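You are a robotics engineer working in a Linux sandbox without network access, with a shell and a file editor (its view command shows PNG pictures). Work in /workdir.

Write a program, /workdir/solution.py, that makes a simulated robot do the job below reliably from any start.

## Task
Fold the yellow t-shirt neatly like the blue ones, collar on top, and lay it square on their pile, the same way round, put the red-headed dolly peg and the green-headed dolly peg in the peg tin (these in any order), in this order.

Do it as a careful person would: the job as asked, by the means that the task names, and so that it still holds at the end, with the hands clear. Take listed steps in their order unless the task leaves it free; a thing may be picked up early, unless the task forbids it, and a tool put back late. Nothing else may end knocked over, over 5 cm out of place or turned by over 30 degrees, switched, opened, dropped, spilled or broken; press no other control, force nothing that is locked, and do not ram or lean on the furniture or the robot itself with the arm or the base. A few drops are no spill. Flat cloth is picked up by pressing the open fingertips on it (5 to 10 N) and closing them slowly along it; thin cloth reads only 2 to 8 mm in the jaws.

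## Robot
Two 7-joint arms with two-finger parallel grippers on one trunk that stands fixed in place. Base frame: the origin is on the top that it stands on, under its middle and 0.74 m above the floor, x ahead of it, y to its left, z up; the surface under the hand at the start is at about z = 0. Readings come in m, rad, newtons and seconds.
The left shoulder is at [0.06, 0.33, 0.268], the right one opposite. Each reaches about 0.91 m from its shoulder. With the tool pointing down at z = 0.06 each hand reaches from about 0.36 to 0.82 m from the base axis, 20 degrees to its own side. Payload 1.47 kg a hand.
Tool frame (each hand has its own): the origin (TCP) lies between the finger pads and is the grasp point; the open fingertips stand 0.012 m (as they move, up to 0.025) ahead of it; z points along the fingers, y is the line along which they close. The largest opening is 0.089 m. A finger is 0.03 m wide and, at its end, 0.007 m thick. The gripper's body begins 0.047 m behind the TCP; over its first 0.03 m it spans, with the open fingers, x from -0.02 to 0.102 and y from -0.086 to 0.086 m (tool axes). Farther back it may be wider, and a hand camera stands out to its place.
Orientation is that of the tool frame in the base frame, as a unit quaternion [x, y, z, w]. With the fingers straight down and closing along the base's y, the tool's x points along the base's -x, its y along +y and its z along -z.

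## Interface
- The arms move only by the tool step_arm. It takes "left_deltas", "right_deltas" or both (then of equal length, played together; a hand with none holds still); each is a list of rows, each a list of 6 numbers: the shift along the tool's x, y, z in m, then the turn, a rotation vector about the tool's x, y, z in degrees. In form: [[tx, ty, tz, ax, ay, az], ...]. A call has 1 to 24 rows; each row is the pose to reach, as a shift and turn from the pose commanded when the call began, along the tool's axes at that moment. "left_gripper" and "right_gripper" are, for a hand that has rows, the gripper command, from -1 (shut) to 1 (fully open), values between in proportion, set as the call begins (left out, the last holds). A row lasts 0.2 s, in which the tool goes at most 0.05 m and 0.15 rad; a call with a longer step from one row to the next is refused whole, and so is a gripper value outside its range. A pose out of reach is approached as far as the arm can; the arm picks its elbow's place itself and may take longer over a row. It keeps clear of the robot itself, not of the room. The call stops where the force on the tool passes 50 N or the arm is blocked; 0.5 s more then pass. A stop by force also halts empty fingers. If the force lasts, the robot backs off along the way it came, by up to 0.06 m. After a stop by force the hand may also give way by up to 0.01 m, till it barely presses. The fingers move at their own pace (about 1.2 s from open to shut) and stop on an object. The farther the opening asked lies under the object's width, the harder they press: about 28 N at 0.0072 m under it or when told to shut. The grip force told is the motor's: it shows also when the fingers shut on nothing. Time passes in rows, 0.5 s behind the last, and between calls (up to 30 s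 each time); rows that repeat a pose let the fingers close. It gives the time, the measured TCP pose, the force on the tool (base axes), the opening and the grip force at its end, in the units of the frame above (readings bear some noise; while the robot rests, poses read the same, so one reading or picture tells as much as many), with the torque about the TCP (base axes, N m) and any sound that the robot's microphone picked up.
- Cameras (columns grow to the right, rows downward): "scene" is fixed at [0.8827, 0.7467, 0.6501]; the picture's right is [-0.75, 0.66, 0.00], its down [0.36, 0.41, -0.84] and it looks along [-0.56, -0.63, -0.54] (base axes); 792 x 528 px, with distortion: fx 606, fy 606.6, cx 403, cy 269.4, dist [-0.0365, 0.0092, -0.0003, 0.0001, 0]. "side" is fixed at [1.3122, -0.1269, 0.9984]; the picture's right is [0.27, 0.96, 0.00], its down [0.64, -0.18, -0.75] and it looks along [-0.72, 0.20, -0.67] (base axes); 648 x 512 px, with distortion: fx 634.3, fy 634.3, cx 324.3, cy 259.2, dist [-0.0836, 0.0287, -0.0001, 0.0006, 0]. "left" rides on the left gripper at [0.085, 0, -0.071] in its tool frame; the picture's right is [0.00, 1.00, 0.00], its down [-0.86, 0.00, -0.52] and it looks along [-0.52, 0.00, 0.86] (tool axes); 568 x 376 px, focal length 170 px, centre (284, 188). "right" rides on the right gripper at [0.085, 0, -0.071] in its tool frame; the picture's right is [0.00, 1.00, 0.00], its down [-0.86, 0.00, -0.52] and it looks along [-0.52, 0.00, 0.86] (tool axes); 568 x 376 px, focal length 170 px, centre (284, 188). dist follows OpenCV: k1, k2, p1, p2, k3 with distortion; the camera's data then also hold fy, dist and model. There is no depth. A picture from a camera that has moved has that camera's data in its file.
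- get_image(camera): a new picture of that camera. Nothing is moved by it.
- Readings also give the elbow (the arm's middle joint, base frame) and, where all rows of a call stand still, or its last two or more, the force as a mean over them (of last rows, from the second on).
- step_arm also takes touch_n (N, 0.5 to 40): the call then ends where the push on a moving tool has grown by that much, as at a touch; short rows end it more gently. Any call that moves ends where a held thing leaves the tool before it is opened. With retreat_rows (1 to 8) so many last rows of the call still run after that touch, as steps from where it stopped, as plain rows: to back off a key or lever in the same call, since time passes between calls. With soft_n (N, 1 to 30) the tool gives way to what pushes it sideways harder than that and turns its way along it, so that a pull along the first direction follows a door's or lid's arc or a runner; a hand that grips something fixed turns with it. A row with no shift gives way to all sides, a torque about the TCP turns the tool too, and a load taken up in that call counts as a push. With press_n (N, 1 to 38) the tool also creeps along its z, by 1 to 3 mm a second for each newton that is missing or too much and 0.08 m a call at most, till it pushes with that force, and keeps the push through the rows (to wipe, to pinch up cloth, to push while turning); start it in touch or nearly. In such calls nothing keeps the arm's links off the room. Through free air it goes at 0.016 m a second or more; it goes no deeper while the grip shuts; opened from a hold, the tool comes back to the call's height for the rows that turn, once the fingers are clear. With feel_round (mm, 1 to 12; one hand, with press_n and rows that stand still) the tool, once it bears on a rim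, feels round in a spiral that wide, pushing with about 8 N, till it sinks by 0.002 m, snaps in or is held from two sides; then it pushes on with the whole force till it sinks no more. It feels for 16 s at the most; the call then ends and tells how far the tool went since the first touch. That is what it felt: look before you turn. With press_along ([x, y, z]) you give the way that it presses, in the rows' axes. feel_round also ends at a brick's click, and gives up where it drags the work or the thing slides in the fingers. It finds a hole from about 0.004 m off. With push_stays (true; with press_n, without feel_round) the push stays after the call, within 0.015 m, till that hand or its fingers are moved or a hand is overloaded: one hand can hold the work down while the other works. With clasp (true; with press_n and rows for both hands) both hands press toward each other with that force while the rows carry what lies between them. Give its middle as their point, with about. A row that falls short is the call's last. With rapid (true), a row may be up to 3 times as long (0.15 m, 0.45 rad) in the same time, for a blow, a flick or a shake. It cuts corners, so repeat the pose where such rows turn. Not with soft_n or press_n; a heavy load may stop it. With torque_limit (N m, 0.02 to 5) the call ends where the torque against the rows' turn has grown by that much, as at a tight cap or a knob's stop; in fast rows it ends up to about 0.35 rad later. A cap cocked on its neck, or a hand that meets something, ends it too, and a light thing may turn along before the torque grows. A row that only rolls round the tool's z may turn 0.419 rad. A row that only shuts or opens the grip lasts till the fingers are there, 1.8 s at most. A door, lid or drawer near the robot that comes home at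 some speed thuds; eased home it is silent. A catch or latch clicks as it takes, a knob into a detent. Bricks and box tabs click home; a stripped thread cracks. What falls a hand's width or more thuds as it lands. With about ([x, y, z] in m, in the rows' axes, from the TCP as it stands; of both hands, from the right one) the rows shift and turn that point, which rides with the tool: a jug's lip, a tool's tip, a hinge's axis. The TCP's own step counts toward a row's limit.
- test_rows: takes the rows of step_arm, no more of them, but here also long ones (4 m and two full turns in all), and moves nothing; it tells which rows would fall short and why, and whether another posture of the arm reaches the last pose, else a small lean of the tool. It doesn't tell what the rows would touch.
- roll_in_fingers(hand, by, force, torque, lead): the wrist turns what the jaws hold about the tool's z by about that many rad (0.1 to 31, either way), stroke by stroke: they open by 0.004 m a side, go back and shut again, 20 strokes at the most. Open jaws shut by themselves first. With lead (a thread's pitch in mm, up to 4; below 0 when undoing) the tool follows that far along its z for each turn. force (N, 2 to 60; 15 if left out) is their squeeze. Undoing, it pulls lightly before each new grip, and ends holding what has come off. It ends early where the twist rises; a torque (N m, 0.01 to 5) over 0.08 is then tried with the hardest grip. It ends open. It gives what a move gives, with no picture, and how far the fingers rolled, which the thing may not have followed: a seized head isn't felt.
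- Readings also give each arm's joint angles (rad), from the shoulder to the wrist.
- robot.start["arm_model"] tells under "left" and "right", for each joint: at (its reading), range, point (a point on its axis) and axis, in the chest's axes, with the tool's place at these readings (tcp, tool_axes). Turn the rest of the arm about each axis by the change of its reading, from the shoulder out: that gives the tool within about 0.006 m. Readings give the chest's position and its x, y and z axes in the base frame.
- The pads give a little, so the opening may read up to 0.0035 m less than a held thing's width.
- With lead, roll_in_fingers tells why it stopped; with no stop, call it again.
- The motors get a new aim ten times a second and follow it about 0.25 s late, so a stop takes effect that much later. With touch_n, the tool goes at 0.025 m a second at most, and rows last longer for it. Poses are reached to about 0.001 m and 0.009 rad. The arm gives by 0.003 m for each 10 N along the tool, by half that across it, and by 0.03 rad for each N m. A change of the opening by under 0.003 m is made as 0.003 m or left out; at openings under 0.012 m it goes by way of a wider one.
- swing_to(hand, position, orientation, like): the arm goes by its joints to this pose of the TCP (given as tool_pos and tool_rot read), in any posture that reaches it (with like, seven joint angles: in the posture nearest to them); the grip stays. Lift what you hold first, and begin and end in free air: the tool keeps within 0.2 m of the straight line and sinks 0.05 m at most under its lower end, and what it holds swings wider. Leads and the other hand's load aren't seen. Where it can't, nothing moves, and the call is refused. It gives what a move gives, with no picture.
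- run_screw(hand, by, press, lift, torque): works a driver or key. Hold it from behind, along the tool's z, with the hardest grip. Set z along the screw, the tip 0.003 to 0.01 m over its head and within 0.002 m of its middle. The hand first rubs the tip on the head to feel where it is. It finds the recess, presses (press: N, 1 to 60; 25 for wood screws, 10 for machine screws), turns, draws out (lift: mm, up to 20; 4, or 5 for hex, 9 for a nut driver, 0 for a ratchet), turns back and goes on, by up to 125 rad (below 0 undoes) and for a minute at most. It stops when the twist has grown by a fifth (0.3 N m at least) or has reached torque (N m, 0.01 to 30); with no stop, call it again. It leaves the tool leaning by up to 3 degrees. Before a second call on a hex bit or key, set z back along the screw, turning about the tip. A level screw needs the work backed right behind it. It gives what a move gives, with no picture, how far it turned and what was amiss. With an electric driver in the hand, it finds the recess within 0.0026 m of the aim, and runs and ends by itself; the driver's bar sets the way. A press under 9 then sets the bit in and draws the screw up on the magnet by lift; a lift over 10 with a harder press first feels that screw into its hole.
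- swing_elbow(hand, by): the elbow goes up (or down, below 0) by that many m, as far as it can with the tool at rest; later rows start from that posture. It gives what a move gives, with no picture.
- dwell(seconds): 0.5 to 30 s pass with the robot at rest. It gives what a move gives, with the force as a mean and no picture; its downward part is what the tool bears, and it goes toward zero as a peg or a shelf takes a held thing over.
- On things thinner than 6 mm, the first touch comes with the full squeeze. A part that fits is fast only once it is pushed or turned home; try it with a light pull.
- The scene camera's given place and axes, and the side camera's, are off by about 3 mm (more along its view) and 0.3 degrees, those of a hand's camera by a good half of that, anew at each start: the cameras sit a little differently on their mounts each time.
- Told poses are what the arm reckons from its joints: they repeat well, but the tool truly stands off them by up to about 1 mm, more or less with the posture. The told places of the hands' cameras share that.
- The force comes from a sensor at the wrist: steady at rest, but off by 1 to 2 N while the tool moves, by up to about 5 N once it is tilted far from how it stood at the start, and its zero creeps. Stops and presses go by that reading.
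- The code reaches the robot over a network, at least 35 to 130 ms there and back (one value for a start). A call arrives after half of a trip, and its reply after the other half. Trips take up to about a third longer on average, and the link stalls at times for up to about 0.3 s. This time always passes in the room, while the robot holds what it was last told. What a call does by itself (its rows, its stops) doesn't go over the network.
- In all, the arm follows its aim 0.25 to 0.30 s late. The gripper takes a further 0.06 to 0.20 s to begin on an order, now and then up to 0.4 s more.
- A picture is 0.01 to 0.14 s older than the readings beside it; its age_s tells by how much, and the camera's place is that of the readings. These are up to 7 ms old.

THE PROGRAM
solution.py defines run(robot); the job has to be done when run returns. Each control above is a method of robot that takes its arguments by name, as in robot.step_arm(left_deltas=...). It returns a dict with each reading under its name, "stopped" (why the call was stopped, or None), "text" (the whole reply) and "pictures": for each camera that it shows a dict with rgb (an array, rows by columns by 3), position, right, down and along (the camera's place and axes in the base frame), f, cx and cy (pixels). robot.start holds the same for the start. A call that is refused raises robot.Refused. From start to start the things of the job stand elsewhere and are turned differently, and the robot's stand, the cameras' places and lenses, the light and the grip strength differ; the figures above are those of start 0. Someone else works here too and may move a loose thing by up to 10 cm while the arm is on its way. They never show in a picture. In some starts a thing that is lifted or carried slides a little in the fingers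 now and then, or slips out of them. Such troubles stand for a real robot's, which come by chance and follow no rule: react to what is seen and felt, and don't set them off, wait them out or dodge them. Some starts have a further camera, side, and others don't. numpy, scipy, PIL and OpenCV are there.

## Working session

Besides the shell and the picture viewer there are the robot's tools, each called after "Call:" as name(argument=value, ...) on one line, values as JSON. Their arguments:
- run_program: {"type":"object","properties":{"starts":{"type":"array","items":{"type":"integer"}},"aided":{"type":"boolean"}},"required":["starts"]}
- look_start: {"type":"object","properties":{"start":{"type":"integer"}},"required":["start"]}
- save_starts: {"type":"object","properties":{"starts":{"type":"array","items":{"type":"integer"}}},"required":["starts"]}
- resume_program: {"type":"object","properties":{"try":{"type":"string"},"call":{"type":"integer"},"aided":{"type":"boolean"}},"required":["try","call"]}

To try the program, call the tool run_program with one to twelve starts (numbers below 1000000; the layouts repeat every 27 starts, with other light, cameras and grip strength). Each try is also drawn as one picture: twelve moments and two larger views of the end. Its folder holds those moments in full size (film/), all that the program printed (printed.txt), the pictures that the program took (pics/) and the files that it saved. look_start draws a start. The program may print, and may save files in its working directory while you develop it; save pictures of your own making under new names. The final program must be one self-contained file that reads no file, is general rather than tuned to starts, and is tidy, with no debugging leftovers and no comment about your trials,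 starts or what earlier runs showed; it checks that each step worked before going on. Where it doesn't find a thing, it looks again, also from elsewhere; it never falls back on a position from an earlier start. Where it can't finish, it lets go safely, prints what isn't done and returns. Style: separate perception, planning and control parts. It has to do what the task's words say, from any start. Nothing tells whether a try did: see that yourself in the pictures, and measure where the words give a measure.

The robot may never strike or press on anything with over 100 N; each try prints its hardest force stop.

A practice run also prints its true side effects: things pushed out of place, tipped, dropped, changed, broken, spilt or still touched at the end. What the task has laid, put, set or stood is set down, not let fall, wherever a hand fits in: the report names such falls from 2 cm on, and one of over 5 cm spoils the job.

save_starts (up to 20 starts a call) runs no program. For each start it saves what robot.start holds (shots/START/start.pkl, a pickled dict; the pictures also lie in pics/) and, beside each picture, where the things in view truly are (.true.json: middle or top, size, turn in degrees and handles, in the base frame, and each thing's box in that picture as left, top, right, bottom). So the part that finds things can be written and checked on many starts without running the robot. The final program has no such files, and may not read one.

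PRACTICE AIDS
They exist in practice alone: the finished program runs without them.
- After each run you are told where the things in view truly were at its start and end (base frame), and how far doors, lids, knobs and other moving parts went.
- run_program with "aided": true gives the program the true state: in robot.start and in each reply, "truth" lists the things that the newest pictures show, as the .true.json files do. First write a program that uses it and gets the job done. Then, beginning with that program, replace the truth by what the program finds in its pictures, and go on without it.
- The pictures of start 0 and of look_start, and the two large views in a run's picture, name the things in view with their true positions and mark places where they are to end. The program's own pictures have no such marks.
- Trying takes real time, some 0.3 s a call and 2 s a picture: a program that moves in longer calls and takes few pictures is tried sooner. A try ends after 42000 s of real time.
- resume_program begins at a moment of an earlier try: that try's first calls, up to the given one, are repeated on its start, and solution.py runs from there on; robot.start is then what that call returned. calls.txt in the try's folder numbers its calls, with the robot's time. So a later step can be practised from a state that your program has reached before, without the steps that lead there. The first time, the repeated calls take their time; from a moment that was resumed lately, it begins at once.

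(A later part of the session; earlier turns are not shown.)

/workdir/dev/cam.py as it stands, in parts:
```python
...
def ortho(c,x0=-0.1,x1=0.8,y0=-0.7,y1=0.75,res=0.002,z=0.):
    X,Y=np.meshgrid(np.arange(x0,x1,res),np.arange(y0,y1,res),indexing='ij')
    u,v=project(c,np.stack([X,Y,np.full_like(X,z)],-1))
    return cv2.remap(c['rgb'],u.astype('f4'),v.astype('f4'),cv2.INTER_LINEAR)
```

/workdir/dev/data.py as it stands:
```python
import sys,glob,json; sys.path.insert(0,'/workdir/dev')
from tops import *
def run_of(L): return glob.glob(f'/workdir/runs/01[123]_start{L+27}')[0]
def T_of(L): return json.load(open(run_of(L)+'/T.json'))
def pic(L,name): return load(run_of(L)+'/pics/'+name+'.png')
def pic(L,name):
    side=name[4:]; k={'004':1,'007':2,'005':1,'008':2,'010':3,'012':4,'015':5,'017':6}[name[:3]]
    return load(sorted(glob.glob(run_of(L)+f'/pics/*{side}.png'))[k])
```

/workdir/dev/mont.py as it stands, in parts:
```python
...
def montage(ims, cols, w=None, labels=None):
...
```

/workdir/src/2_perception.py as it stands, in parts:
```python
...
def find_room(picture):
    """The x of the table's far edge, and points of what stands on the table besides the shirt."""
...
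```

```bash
        shifts = [(0, 0)] * 3 + [(1 / 3, 0), (2 / 3, 0), (1, 0)] * bool(np.any(sweep)) + [(1, 0.03), (1, 0.06), (1, 0.09)]
        rows = {hand: self._deltas(hand, [shifted(self.pose(hand), np.multiply(sweep, share), rise)
                                          for share, rise in shifts]) for hand in hands}
        stopped = self._step(rows, opening)
        if stopped:
            raise Trouble(stopped)

    def let_go(self):
        """Sets down whatever is held, opens and rises."""
        holding = [hand for hand in HANDS if 0.001 < self.width(hand) < 0.024]
        if holding:
            down = {hand: shifted(self.pose(hand), z=0.015 - tips_of(self.pose(hand))[2]) for hand in holding}
            self.move({hand: shifted(tool, z=0.09) for hand, tool in down.items() if self.pose(hand)[2] > tool[2] + 0.09}
                      or {hand: self.pose(hand) for hand in holding})
            self.move(down, touch_n=4)
        self.release([hand for hand in HANDS if hand in holding or self.pose(hand)[2] < 0.15] or HANDS, MEDIUM)


E
cat > src/5_job.py <<'E'
# ============================================================================================ job

class Job:
    """The steps of the job. Each looks first, acts, and is checked by the next look."""

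    def __init__(self, robot):
        self.robot = robot
        self.arms = Arms(robot)
        self.table_end = self.obstacles = self.hem_place = self.pile = self.tin = None
        self.cloth = None  # as last seen; None once it has been touched
        self.cloth_place, self.cloth_is_wide = None, False
        self.hem_smoothed = False
        self.under_length = None  # from the packet's fold to the hem hidden in it

    # ------------------------------------------------------------------------------------ looking

    def search(self, hand, find, what, first, wide=False):
        """Looks down on the first place, then on others, until find makes something of a picture."""
        others = [(0.45, 0.3), (0.3, 0.42), (0.55, 0.15), (0.35, 0.1)]
        for index, place in enumerate([first] + [np.array(other) * (1, 1 if hand == 'left' else -0.5) for other in others]):
            self.look_from({hand: overhead(hand, place, wide or index > 0)})
            found = find(self.arms.photo(hand))
            if found is not None:
                return found
        raise Trouble(f'{what} cannot be found')

    def look_from(self, views):
        """Brings hands to viewing poses; a hand that has none steps aside."""
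        aside = {'left': pose((0.35, 0.3), 0.27, 180), 'right': pose((0.35, -0.2), 0.27, 180)}
        goals = {hand: views.get(hand, aside[hand]) for hand in HANDS}
        way = {hand: goal for hand, goal in goals.items() if np.linalg.norm(self.arms.pose(hand)[:3] - goal[:3]) > 0.01}
        if way:
            self.arms.travel(way, None if 0.009 < self.arms.width('left') < 0.022 else FULL_OPENING)

    def survey(self):
        self.arms.swing('left', pose((0.36, 0.36), 0.36, 180, (20, 0)))
        self.arms.swing('right', pose((0.29, -0.1), 0.38, 180, (20, 0)))
        left, right = self.arms.photo('left'), self.arms.photo('right')
        self.table_end, self.obstacles = find_room(right)
        self.hem_place = plan_hem_place(self.table_end, self.obstacles)
        cloth = find_cloth(right, 0.02)
        self.cloth_place = self.hem_place - 0.2 * AHEAD if cloth is None else cloth.points.mean(axis=0)
        self.pile = find_pile(left) or self.search('left', find_pile, 'the pile', np.array([0.45, 0.48]))
        self.tin = find_tin(left) or self.search('left', find_tin, 'the tin', np.array([0.4, 0.25]))
        return find_free_table(left)

    def look_at_cloth(self):
        """The shirt as it lies now, seen from nearly straight above it."""
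        for _ in range(3):
            if self.cloth is not None:
                break
            on_pile = self.pile.distance(self.cloth_place) < 0.03
            height = PILE_TOP + 0.012 if on_pile else 0.005 if self.cloth_is_wide else 0.01
            cloth = self.search('left' if self.cloth_place[1] > 0.15 else 'right', lambda picture: find_cloth(picture, height),
                                'the yellow shirt', self.cloth_place, self.cloth_is_wide)
            low, high = cloth.points.min(axis=0), cloth.points.max(axis=0)
            is_wide = (high - low).max() > 0.33
            if np.linalg.norm((low + high) / 2 - self.cloth_place) < 0.09 and is_wide <= self.cloth_is_wide:
                self.cloth = cloth
            self.cloth_place, self.cloth_is_wide = (low + high) / 2, is_wide
        if self.cloth is None:
            raise Trouble('the yellow shirt cannot be seen whole')
        return self.cloth

    def look_at_pile(self):
        for _ in range(3):
            earlier, self.pile = self.pile, self.search('left', find_pile, 'the pile', self.pile.centre)
            if np.linalg.norm(self.pile.centre - earlier.centre) < 0.04:
                break

    # -------------------------------------------------------------------------------------- shirt

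    def achieve(self, is_done, act, tries=3):
        """Acts on the shirt until it is seen to be as wanted. Returns whether it is."""
        for _ in range(tries):
            cloth = self.look_at_cloth()
            if is_done(cloth):
                return True
            self.cloth = None
            try:
                if act(cloth) is False:
                    return False
            except (Trouble, self.robot.Refused) as trouble:
                print(f'A move on the shirt failed: {trouble}')
                self.arms.let_go()
        return is_done(self.look_at_cloth())

    def expect_cloth(self, place, is_wide):
        self.cloth_place, self.cloth_is_wide = place, is_wide

    def is_flat(self, cloth):
        body = find_body(cloth)
        return (body is not None and body.width > SHIRT_WIDTH - (0.05 if self.hem_smoothed else 0.025)
                and cloth.area > 0.85 * SHIRT_LENGTH * SHIRT_WIDTH and abs(heading(body.axis)) < 10
                and np.linalg.norm(body.at(body.length / 2) - self.hem_place) < 0.045)

    def spread(self, cloth):
        hem = find_hem(cloth)
        if hem is None or hem.width < 0.22 or cloth.area < 0.06:
            self.stretch_by_sleeves(cloth)
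        elif hem.width < SHIRT_WIDTH - 0.025 and not self.hem_smoothed:
            self.smooth_hem(hem)
        else:
            self.lay_by_hem(hem)

    def stretch_by_sleeves(self, cloth):
        """Takes the heap by the two corners that stick out of it, stretches it and lays it down."""
        arms, y = self.arms, self.hem_place[1]
        right_tip, left_tip = find_tips(cloth)
        plans = {'left': plan_sleeve_grip('left', *left_tip), 'right': plan_sleeve_grip('right', *right_tip)}
        if is_cramped(plans['right'][0], self.obstacles):
            self.drag_heap(*plans.pop('left'))
            plans['right'] = plan_sleeve_grip('right', *self.far_tip())
        arms.pinch({hand: grip for hand, (grip, _) in plans.items()}, VARIANT['opening'],
                   {hand: run_up for hand, (_, run_up) in plans.items()})
        self.expect_cloth(np.array([0.34, y]), True)
        self.hem_smoothed = False
        yaws = (270, 270 + VARIANT['turn'])
        raised = {hand: reaching(hand, tips_of(arms.pose(hand))[:2], 0.145, arms.pose(hand)[3]) for hand in HANDS}
        arms.carry_cloth(as_way([raised, side_by_side(0.42, y, 0.335, 0.36, yaws)]))
        span = self.stretch(side_by_side(0.42, y, 0.335, 0.52, yaws), 2.0)
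        arms.carry_cloth(plan_lay_by_sleeves(y, span, self.table_end, yaws))
        arms.release(HANDS, WIDE)

    def drag_heap(self, grip, run_up):
        """Pulls the heap into the open with the left hand, which keeps its hold."""
        self.look_from({'left': shifted(run_up, z=0.15)})
        self.arms.pinch({'left': grip}, WIDE, {'left': run_up})
        pull = np.array([0.45, self.hem_place[1] + 0.12]) - grip[:2]
        pull *= min(1, 0.16 / np.linalg.norm(pull))
        self.arms.carry_cloth({'left': shifted(grip, pull, 0.009)}, 0.03)
        self.cloth_place = self.cloth_place + 0.6 * pull

    def far_tip(self):
        """The corner of the heap that lies farthest from the left hand's hold."""
        held = self.arms.pose('left')[:2]
        self.arms.travel({'right': overhead('right', self.cloth_place + 0.1 * unit(self.cloth_place - held))})
        cloth = find_cloth(self.arms.photo('right'), 0.01)
        if cloth is None:
            raise Trouble('the heap is out of sight')
        return corner_at(cloth, cloth.points[np.linalg.norm(cloth.points - held, axis=1).argmax()])

    def stretch(self, apart, force):
        """Draws the hands apart until the cloth between them is taut. Returns a span just short of that."""
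        self.arms.carry_cloth(apart, 0.01, touch_n=force)
        return tips_of(self.arms.pose('left'))[1] - tips_of(self.arms.pose('right'))[1] - 0.008

    def smooth_hem(self, hem):
        """Strokes outward over both ends of the hem, to open a corner that is turned over."""
        self.hem_smoothed = True
        self.arms.press(plan_hem_grips(hem, 0.055), 0, 4)
        outward = {'left': left_of(hem.axis), 'right': -left_of(hem.axis)}
        self.arms.move({hand: [shifted(self.arms.pose(hand), stroke * outward[hand], rise)
                               for stroke, rise in ((0.005, 0.001), (0.06, 0.001), (0.085, 0.01), (0.09, 0.08))]
                        for hand in HANDS}, 0.02)

    def lay_by_hem(self, hem):
        """Hangs the shirt from the corners of its hem and lays it out flat, collar toward the robot."""
        arms, y, span = self.arms, self.hem_place[1], hem.width - NARROW
        arms.pinch(plan_hem_grips(hem, NARROW / 2), NARROW)
        self.expect_cloth(self.hem_place - SHIRT_LENGTH / 2 * AHEAD, True)
        arms.carry_cloth(as_way([side_by_side(hem.centre[0] - 0.14, y, 0.275, span - 0.01),
                                 side_by_side(0.25, y, 0.425, span - 0.01)]))
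        span = self.stretch(side_by_side(0.25, y, 0.425, span + 0.05), 1.5)
        arms.carry_cloth(plan_lay_by_hem(self.hem_place, span))
        arms.release(HANDS, NARROW)

    def fold_side(self, side):
        """Folds one side in, so that the strip left is centred on the collar and as wide as the pile."""
        width = self.pile.width - 0.003

        def half_width(cloth, body):
            other = np.median(side_reach(cloth, body, -side))
            return width / 2 if other > width / 2 + 0.03 else np.clip(width - other, width / 2 - 0.012, width / 2 + 0.012)

        def is_done(cloth):
            body = find_body(cloth)
            return body is not None and side_reach(cloth, body, side).max() < half_width(cloth, body) + 0.022

        def fold(cloth):
            body = find_body(cloth)
            if body is None:
                return False
            grips, way = plan_side_fold(cloth, body, side, half_width(cloth, body), self.table_end)
            self.arms.pinch(grips, NARROW)
            self.arms.carry_cloth(way, 0.03)
            self.arms.release(HANDS, MEDIUM)

        return self.achieve(is_done, fold)

    def fold_in_half(self, cloth):
        body = find_body(cloth)
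        if body is None:
            return False
        length = self.pile.length + 0.008
        grips, way = plan_half_fold(cloth, body, length)
        self.arms.pinch(grips, MEDIUM)
        self.expect_cloth(body.at(length / 2 + 0.02), False)
        self.under_length = None
        self.arms.carry_cloth(way, 0.04)
        self.arms.release(HANDS, NARROW, 0.045 * body.axis)

    def bring_to_pile(self, cloth):
        """One move of the packet: off the table's edge, a quarter turn on the table, or onto the pile."""
        packet = find_packet(cloth)
        if packet is None:
            return False
        if packet.at(-packet.length / 2 + 0.03)[0] > self.table_end:
            return self.slide_in(packet)
        if self.under_length is None:
            self.under_length = SHIRT_LENGTH - packet.length - 0.004
        self.look_at_pile()
        turn = near_angle(heading(self.pile.axis) - heading(packet.axis), 45)
        if abs(turn) > 115:
            place = np.array([0.36, self.hem_place[1]])
            target, surface = Box(place, np.sign(turn) * left_of(packet.axis), packet.length, packet.width), 0.0
        else:
            target, surface = Box(self.pile.centre, self.pile.axis, packet.length - 0.004, packet.width), PILE_TOP
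        carry = Carry(packet, self.under_length, target, surface)
        self.look_from({})
        self.arms.pinch(carry.grips(), WIDE)
        self.arms.carry_cloth(carry.lift(), 0.035)
        self.expect_cloth(target.centre, False)
        self.arms.carry_cloth(carry.cross(), 0.035)
        self.arms.carry_cloth(carry.lay(), 0.025)
        self.arms.release(HANDS, WIDE)

    def slide_in(self, packet):
        """Draws a packet that hangs over the table's far edge toward the robot by its fold."""
        pull = (packet.at(-packet.length / 2)[0] - self.table_end + 0.02) * packet.axis
        grips = {hand: pinching(hand, packet.at(packet.length / 2 - 0.03, side * GRIP_SPAN / 2), yaw, 8)
                 for hand, side, yaw in zip(HANDS, (-1, 1), (270, 90))}
        self.arms.press(grips, NARROW, 4)
        self.arms.move({hand: [shifted(self.arms.pose(hand), pull, -0.001), shifted(self.arms.pose(hand), pull, 0.09)]
                        for hand in HANDS}, 0.02)
        self.expect_cloth(packet.centre + pull, False)

    def is_on_pile(self, cloth):
        packet = find_packet(cloth)
        return packet is not None and self.pile.distance(packet.centre) < 0

    def is_centred(self, cloth):
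        packet = find_packet(cloth)
        if packet is None:
            return False
        worst, shift = misfit(packet, self.pile)
        return worst < 0.012 or np.linalg.norm(shift) < 0.009

    def tug(self, cloth):
        packet = find_packet(cloth)
        if packet is None:
            return False
        grips, way = plan_tug(cloth, packet, misfit(packet, self.pile)[1])
        self.arms.pinch(grips, NARROW)
        self.arms.carry_cloth(way, 0.012)
        self.arms.release(['left'], NARROW)

    def do_shirt(self):
        for _ in range(2):
            if (self.achieve(self.is_flat, self.spread, 7) and self.fold_side(-1) and self.fold_side(1)
                    and self.achieve(lambda cloth: find_packet(cloth) is not None, self.fold_in_half)
                    and self.achieve(self.is_on_pile, self.bring_to_pile, 6)):
                if not self.achieve(self.is_centred, self.tug):
                    print('The yellow shirt does not lie quite square on the pile.')
                return
        raise Trouble('it would not fold')

    # --------------------------------------------------------------------------------------- pegs

    def peg_lookout(self):
        return self.tin.centre + 0.08 * AHEAD

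    def pick_peg(self, peg, colour):
        """Takes a peg, after looking at it once more from right above."""
        arms = self.arms
        for _ in range(3):
            arms.travel({'left': over_peg(peg, 0.095)}, PEG_OPENING)
            earlier, peg = peg, find_peg(arms.photo('left'), colour, peg.centre)
            if peg is None:
                raise Trouble('it is no longer where it was seen')
            if np.linalg.norm(peg.centre - earlier.centre) < 0.015:
                break
        arms.move({'left': [over_peg(peg, 0.07), over_peg(peg, 0.034)]}, 0.03)
        arms.move({'left': over_peg(peg, -0.004)}, touch_n=4)
        if tips_of(arms.pose('left'))[2] > 0.019:
            raise Trouble('the fingers met something on the way down')
        arms.move({'left': shifted(arms.pose('left'), z=0.001)}, opening=0)
        arms.stay(['left'])
        arms.move({'left': over_peg(peg, PEG_CARRY_HEIGHT)}, 0.03)
        if not 0.009 < arms.width('left') < 0.024:
            raise Trouble('it is not in the jaws')

    def set_peg_down(self, bed, floor):
        """Lowers the held peg until it touches, and lets go; an end that meets a rim is drawn clear."""
        arms = self.arms
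        for shift in (0, 0.012, -0.012, 0.024, -0.024):
            place = Box(bed.at(shift), bed.axis, bed.length, bed.width)
            arms.move({'left': over_peg(place, PEG_CARRY_HEIGHT)}, 0.03)
            arms.move({'left': over_peg(place, floor - 0.004)}, touch_n=3.5)
            if tips_of(arms.pose('left'))[2] < floor + 0.024:
                return arms.release(['left'], arms.width('left') + 0.009)
        raise Trouble('it does not go down')

    def clear_pegs_from_pile(self, free, clearance):
        """Moves a peg aside that could not be taken later without brushing the folded shirt."""
        for colour in PEG_COLOURS:
            peg = find_peg(self.search('left', lambda picture: picture, 'a view', self.peg_lookout()), colour)
            rest = plan_peg_rest(free, clearance, self.hem_place, self.pile, self.tin)
            if peg is not None and rest is not None and crowds_pile(peg, self.pile):
                clearance = np.minimum(clearance, rest.distance(free))
                try:
                    self.pick_peg(peg, colour)
                    self.arms.move({'left': over_peg(rest, PEG_CARRY_HEIGHT)})
                    self.set_peg_down(rest, 0.0)
                except Trouble as trouble:
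                    print(f'The {colour} peg could not be moved aside: {trouble}')
                    self.arms.let_go()

    def look_into_tin(self):
        """Where the heads of the pegs in the tin lie, by colour."""
        def tin_and_heads(picture):
            tin = find_tin(picture)
            return tin and (tin, heads_in_tin(picture, tin))

        self.tin, heads = self.search('left', tin_and_heads, 'the tin', self.peg_lookout())
        return heads

    def stow_peg(self, colour, taken):
        peg = self.search('left', lambda picture: find_peg(picture, colour), f'the {colour} peg', self.peg_lookout())
        self.pick_peg(peg, colour)
        for _ in range(3):
            self.arms.move({'left': over_peg(plan_peg_bed(self.tin, taken), PEG_CARRY_HEIGHT)})
            earlier = self.tin
            self.tin = find_tin(self.arms.photo('left'), earlier.centre) or self.search(
                'left', find_tin, 'the tin', earlier.centre)
            if np.linalg.norm(self.tin.centre - earlier.centre) < 0.012:
                self.tin = earlier
                break
        self.set_peg_down(plan_peg_bed(self.tin, taken), TIN_FLOOR)

    def do_pegs(self):
        tries = dict.fromkeys(PEG_COLOURS, 0)
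        while True:
            heads = self.look_into_tin()
            missing = [colour for colour in PEG_COLOURS if colour not in heads]
            if not missing:
                return
            colour = min(missing, key=tries.get)
            if tries[colour] == 5:
                raise Trouble('not in the tin: the ' + ' and the '.join(missing) + ' peg')
            tries[colour] += 1
            try:
                self.stow_peg(colour, list(heads.values()))
            except (Trouble, self.robot.Refused) as trouble:
                print(f'A try with the {colour} peg failed: {trouble}')
                self.arms.let_go()


def run(robot):
    job = Job(robot)
    undone = 'the yellow shirt is not folded on the pile, and the pegs are not in the tin'
    try:
        job.clear_pegs_from_pile(*job.survey())
        job.do_shirt()
        undone = 'the pegs are not both in the tin'
        job.do_pegs()
    except (Trouble, robot.Refused) as trouble:
        print(f'Not done: {undone} ({trouble}).')
        try:
            job.arms.let_go()
        except (Trouble, robot.Refused) as trouble:
            print(f'The hands could not be cleared: {trouble}')
    else:
        print('Done: the yellow shirt lies folded on the pile, and both pegs are in the tin.')
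E
python - <<'E'
p='/workdir/src/2_perception.py'; s=open(p).read()
a=s.index('def find_tips'); b=s.index('def find_hem')
s=s[:a]+'''def corner_at(cloth, tip):
    """A corner of the footprint and the way that it points."""
    corner = cloth.points[np.linalg.norm(cloth.points - tip, axis=1) < 0.028]
    return tip, unit(tip - corner.mean(axis=0))


def find_tips(cloth):
    """The two corners of a heap that lie farthest apart, the right or near one first."""
    hull = cv2.convexHull(cloth.points.astype('f4'))[:, 0].astype(float)
    spans = np.linalg.norm(hull[:, None] - hull[None], axis=-1)
    ends = hull[list(np.unravel_index(spans.argmax(), spans.shape))]
    return [corner_at(cloth, tip) for tip in sorted(ends, key=sum)]


'''+s[b:]
a=s.index('def pegs_in_tin')
s=s[:a]+'''def heads_in_tin(picture, tin):
    """Where the heads of the pegs in the tin lie, by colour."""
    view = TopView(picture, TIN_FLOOR + PEG_WIDTH / 2, tin.centre, radius=0.1, cell=0.001)
    return {colour: head for colour in PEG_COLOURS for head in find_heads(view, colour) if tin.distance(head) < 0}


'''
open(p,'w').write(s)
E
cat > dev/lib.py <<'E'
import sys,time,glob; sys.path.insert(0,'/workdir/dev')
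from data import *
VARIANT={'depth':0.022,'turn':-90,'opening':0.03}
exec(''.join(open(f).read() for f in sorted(glob.glob('/workdir/src/[1-5]_*.py'))))
E
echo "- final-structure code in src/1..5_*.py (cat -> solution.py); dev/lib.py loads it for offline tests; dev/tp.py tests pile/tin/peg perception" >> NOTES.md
python - <<'E'
import sys; sys.path.insert(0,'/workdir/dev')
from lib import *
ims=[]
for L in range(27):
    t0=time.time(); c=pic(L,'004_right'); end,obs=find_room(c); hem=plan_hem_place(end,obs); t1=time.time()-t0
    cl=find_cloth(pic(L,'007_right'),0.01); A,B=find_tips(cl); T=T_of(L)['yellow t-shirt']['own_corners']
    gA,_=plan_sleeve_grip('right',*A); gB,_=plan_sleeve_grip('left',*B)
    VARIANT['turn']=0; gT,_=plan_sleeve_grip('right',*A); VARIANT['turn']=-90
    body=Box(hem-SHIRT_LENGTH/2*AHEAD,AHEAD,SHIRT_LENGTH,SHIRT_WIDTH); sl=Box(hem-[0.31,0.012],AHEAD,0.17,0.455)
    print(f'{L:2d} end {end:.3f} hem {hem.round(3)} clr {body.distance(obs).min():.3f} {sl.distance(obs).min():.3f} t{t1:.2f} A {np.linalg.norm(A[0]-T[2][:2]):.3f} {heading(A[1]):4.0f} B {np.linalg.norm(B[0]-T[3][:2]):.3f} {heading(B[1]):4.0f} gA {gA[:2].round(2)} yaw {gA[3]%360:.0f} lean {gA[4:]@direction(gA[3]):.0f} cramp {is_cramped(gA,obs):d} | t: yaw {gT[3]%360:.0f} lean {gT[4:]@direction(gT[3]):.0f} {is_cramped(gT,obs):d} | relB {(gB[3]-bearing("left",gB))%360:.0f} {strain("left",gB):.3f} area {cl.area:.3f}')
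E
```

```text
 0 end 0.712 hem [ 0.56 -0.03] clr 0.066 0.022 t0.20 A 0.021 -163 B 0.023   41 gA [ 0.23 -0.19] yaw 107 lean -4 cramp 0 | t: yaw 197 lean 2 0 | relB 273 0.000 area 0.029
 1 end 0.708 hem [ 0.545 -0.07 ] clr 0.022 0.078 t0.17 A 0.015 -175 B 0.022   25 gA [ 0.32 -0.22] yaw 95 lean 0 cramp 0 | t: yaw 185 lean 0 0 | relB 253 0.000 area 0.028
 2 end 0.574 hem [ 0.53 -0.02] clr 0.052 -0.001 t0.17 A 0.018 -178 B 0.022   26 gA [ 0.14 -0.14] yaw 92 lean -5 cramp 0 | t: yaw 182 lean 9 0 | relB 264 0.000 area 0.029
 3 end 0.712 hem [ 0.56 -0.04] clr 0.022 0.059 t0.18 A 0.016 -169 B 0.021   41 gA [ 0.23 -0.29] yaw 101 lean -25 cramp 1 | t: yaw 191 lean 11 0 | relB 280 0.000 area 0.028
 4 end 0.710 hem [ 0.53 -0.05] clr 0.020 0.093 t0.17 A 0.017  177 B 0.023   20 gA [ 0.24 -0.28] yaw 87 lean -17 cramp 0 | t: yaw 177 lean 8 0 | relB 257 0.000 area 0.028
 5 end 0.576 hem [ 0.53 -0.04] clr 0.040 0.010 t0.16 A 0.014  172 B 0.024   13 gA [ 0.14 -0.2 ] yaw 82 lean -17 cramp 0 | t: yaw 172 lean 22 1 | relB 255 0.000 area 0.028
 6 end 0.574 hem [ 0.53 -0.04] clr 0.072 0.012 t0.17 A 0.017  175 B 0.022   21 gA [ 0.18 -0.17] yaw 85 lean -6 cramp 0 | t: yaw 175 lean 8 0 | relB 256 0.000 area 0.028
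 7 end 0.712 hem [ 0.545 -0.05 ] clr 0.020 0.076 t0.17 A 0.018 -150 B 0.023   58 gA [ 0.36 -0.31] yaw 120 lean 0 cramp 1 | t: yaw 210 lean 0 1 | relB 287 0.000 area 0.029
 8 end 0.714 hem [ 0.56 -0.06] clr 0.026 0.065 t0.16 A 0.014  173 B 0.027   20 gA [ 0.31 -0.25] yaw 83 lean 0 cramp 0 | t: yaw 173 lean 0 0 | relB 251 0.000 area 0.029
 9 end 0.576 hem [ 0.53 -0.05] clr 0.082 0.029 t0.17 A 0.017  171 B 0.023   18 gA [ 0.15 -0.16] yaw 261 lean 8 cramp 0 | t: yaw 171 lean 15 0 | relB 257 0.000 area 0.029
10 end 0.628 hem [0.56 0.01] clr 0.044 0.010 t0.17 A 0.015  178 B 0.024   18 gA [ 0.2  -0.13] yaw 88 lean 0 cramp 0 | t: yaw 178 lean 0 0 | relB 250 0.000 area 0.028
11 end 0.578 hem [ 0.53 -0.12] clr -0.094 -0.085 t0.18 A 0.016 -163 B 0.025   40 gA [ 0.12 -0.07] yaw 107 lean 0 cramp 1 | t: yaw 197 lean 0 1 | relB 273 0.000 area 0.029
12 end 0.714 hem [ 0.56 -0.04] clr 0.022 0.061 t0.18 A 0.015 -148 B 0.022   56 gA [ 0.36 -0.24] yaw 122 lean 0 cramp 0 | t: yaw 212 lean 0 0 | relB 282 0.000 area 0.028
13 end 0.712 hem [ 0.545 -0.04 ] clr 0.020 0.074 t0.17 A 0.016 -173 B 0.023   38 gA [ 0.25 -0.2 ] yaw 97 lean 0 cramp 0 | t: yaw 187 lean 0 0 | relB 269 0.000 area 0.028
14 end 0.712 hem [ 0.56 -0.05] clr 0.020 0.065 t0.15 A 0.017 -164 B 0.021   39 gA [ 0.33 -0.25] yaw 106 lean 0 cramp 0 | t: yaw 196 lean 0 0 | relB 267 0.000 area 0.027
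15 end 0.680 hem [ 0.56 -0.04] clr 0.070 0.022 t0.11 A 0.015 -144 B 0.024   53 gA [ 0.26 -0.26] yaw 126 lean 9 cramp 0 | t: yaw 216 lean 3 0 | relB 287 0.000 area 0.028
16 end 0.574 hem [0.53 0.03] clr -0.160 -0.067 t0.11 A 0.020 -166 B 0.023   41 gA [ 0.15 -0.14] yaw 104 lean -5 cramp 0 | t: yaw 194 lean 5 0 | relB 278 0.000 area 0.028
17 end 0.712 hem [ 0.53 -0.1 ] clr 0.026 0.080 t0.11 A 0.017 -173 B 0.021   33 gA [ 0.32 -0.22] yaw 97 lean 0 cramp 0 | t: yaw 187 lean 0 0 | relB 261 0.000 area 0.028
18 end 0.578 hem [ 0.53 -0.05] clr 0.046 0.001 t0.17 A 0.014 -174 B 0.025   37 gA [ 0.18 -0.22] yaw 96 lean -20 cramp 1 | t: yaw 186 lean 16 1 | relB 276 0.000 area 0.029
19 end 0.712 hem [ 0.545 -0.04 ] clr 0.022 0.076 t0.18 A 0.017  173 B 0.023   22 gA [ 0.2  -0.24] yaw 83 lean -17 cramp 0 | t: yaw 173 lean 14 0 | relB 260 0.000 area 0.029
20 end 0.678 hem [ 0.56 -0.04] clr 0.066 0.021 t0.17 A 0.014 -153 B 0.025   52 gA [ 0.2  -0.19] yaw 117 lean -14 cramp 0 | t: yaw 207 lean 6 0 | relB 287 0.000 area 0.029
21 end 0.710 hem [ 0.53 -0.08] clr 0.024 0.101 t0.18 A 0.013  177 B 0.025   15 gA [ 0.33 -0.25] yaw 87 lean 0 cramp 0 | t: yaw 177 lean 0 0 | relB 245 0.000 area 0.029
22 end 0.678 hem [ 0.56 -0.04] clr 0.050 0.027 t0.18 A 0.018  178 B 0.024   24 gA [ 0.21 -0.21] yaw 88 lean -12 cramp 0 | t: yaw 178 lean 10 0 | relB 260 0.000 area 0.028
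23 end 0.712 hem [ 0.56 -0.05] clr 0.028 0.063 t0.18 A 0.014  164 B 0.024   15 gA [ 0.23 -0.2 ] yaw 74 lean -3 cramp 0 | t: yaw 164 lean 4 0 | relB 250 0.000 area 0.029
24 end 0.528 hem [ 0.53 -0.12] clr -0.130 -0.085 t0.18 A 0.017  179 B 0.026   26 gA [ 0.08 -0.07] yaw 269 lean 0 cramp 1 | t: yaw 179 lean 0 1 | relB 265 0.000 area 0.029
25 end 0.682 hem [ 0.56 -0.04] clr 0.036 0.021 t0.17 A 0.014  164 B 0.027   14 gA [ 0.15 -0.19] yaw 254 lean 13 cramp 0 | t: yaw 164 lean 22 1 | relB 254 0.000 area 0.029
26 end 0.624 hem [ 0.56 -0.04] clr 0.068 0.015 t0.13 A 0.017 -169 B 0.019   42 gA [ 0.22 -0.18] yaw 101 lean -2 cramp 0 | t: yaw 191 lean 2 0 | relB 275 0.000 area 0.028
```

```bash
cd /workdir; ls src; wc -l src/*; python - <<'E'
import sys; sys.path.insert(0,'/workdir/dev')
from lib import *
ims=[]
for L in (11,16,24,2):
    c=pic(L,'004_right'); end,obs=find_room(c)
    im=ortho(c,0,0.7,-0.45,0.35,0.0017,0)[:,:,::-1].copy()
    for p in obs:
        i,j=int(p[0]/0.0017),int((p[1]+0.45)/0.0017)
        if 0<=i<im.shape[0] and 0<=j<im.shape[1]: im[i,j]=(255,0,255)
    im[int(end/0.0017)]=(255,255,255)
    ims.append(im[::-1,::-1])
cv2.imwrite('tmp/a.png',montage(ims,4,labels=[11,16,24,2]))
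E
```

```text
1_geometry.py
2_perception.py
3_planning.py
4_control.py
5_job.py
   98 src/1_geometry.py
  296 src/2_perception.py
  272 src/3_planning.py
  148 src/4_control.py
  374 src/5_job.py
 1188 total
```

View /workdir/tmp/a.png

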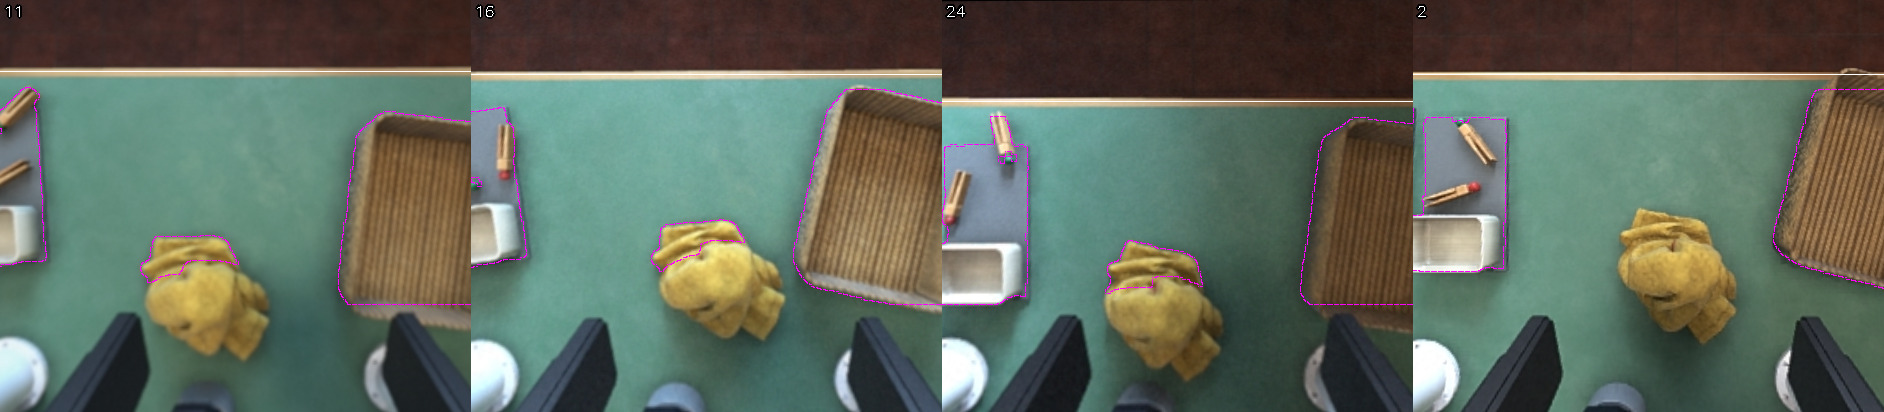

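```bash
cd /workdir; ls; ls src dev runs; wc -l src/*.py
```

```text
dev
pics
runs
shots
solution.py
src
start0
tmp
dev:
base.py
base0.py
cam.py
data.py
e1.py
e2.py
e3.py
e4.py
e5.py
e6.py
layouts.py
lib.py
mock.py
mont.py
p2.py
p3.py
perc.py
sheet.py
tops.py
tp.py
truth.py
variants.py

runs:
003_start0
004_start0
004_start1
004_start12
004_start7
005_start3
006_start0
006_start1
006_start11
006_start12
006_start16
006_start18
006_start20
006_start23
006_start24
006_start26
006_start3
006_start7
007_start26
008_start0
009_start26
010_start26
011_start27
011_start28
011_start29
011_start30
011_start31
011_start32
011_start33
011_start34
011_start35
011_start36
011_start37
011_start38
012_start39
012_start40
012_start41
012_start42
012_start43
012_start44
012_start45
012_start46
012_start47
012_start48
012_start49
012_start50
013_start51
013_start52
013_start53

src:
1_geometry.py
2_perception.py
3_planning.py
4_control.py
5_job.py
   98 src/1_geometry.py
  296 src/2_perception.py
  272 src/3_planning.py
  148 src/4_control.py
  374 src/5_job.py
 1188 total
```

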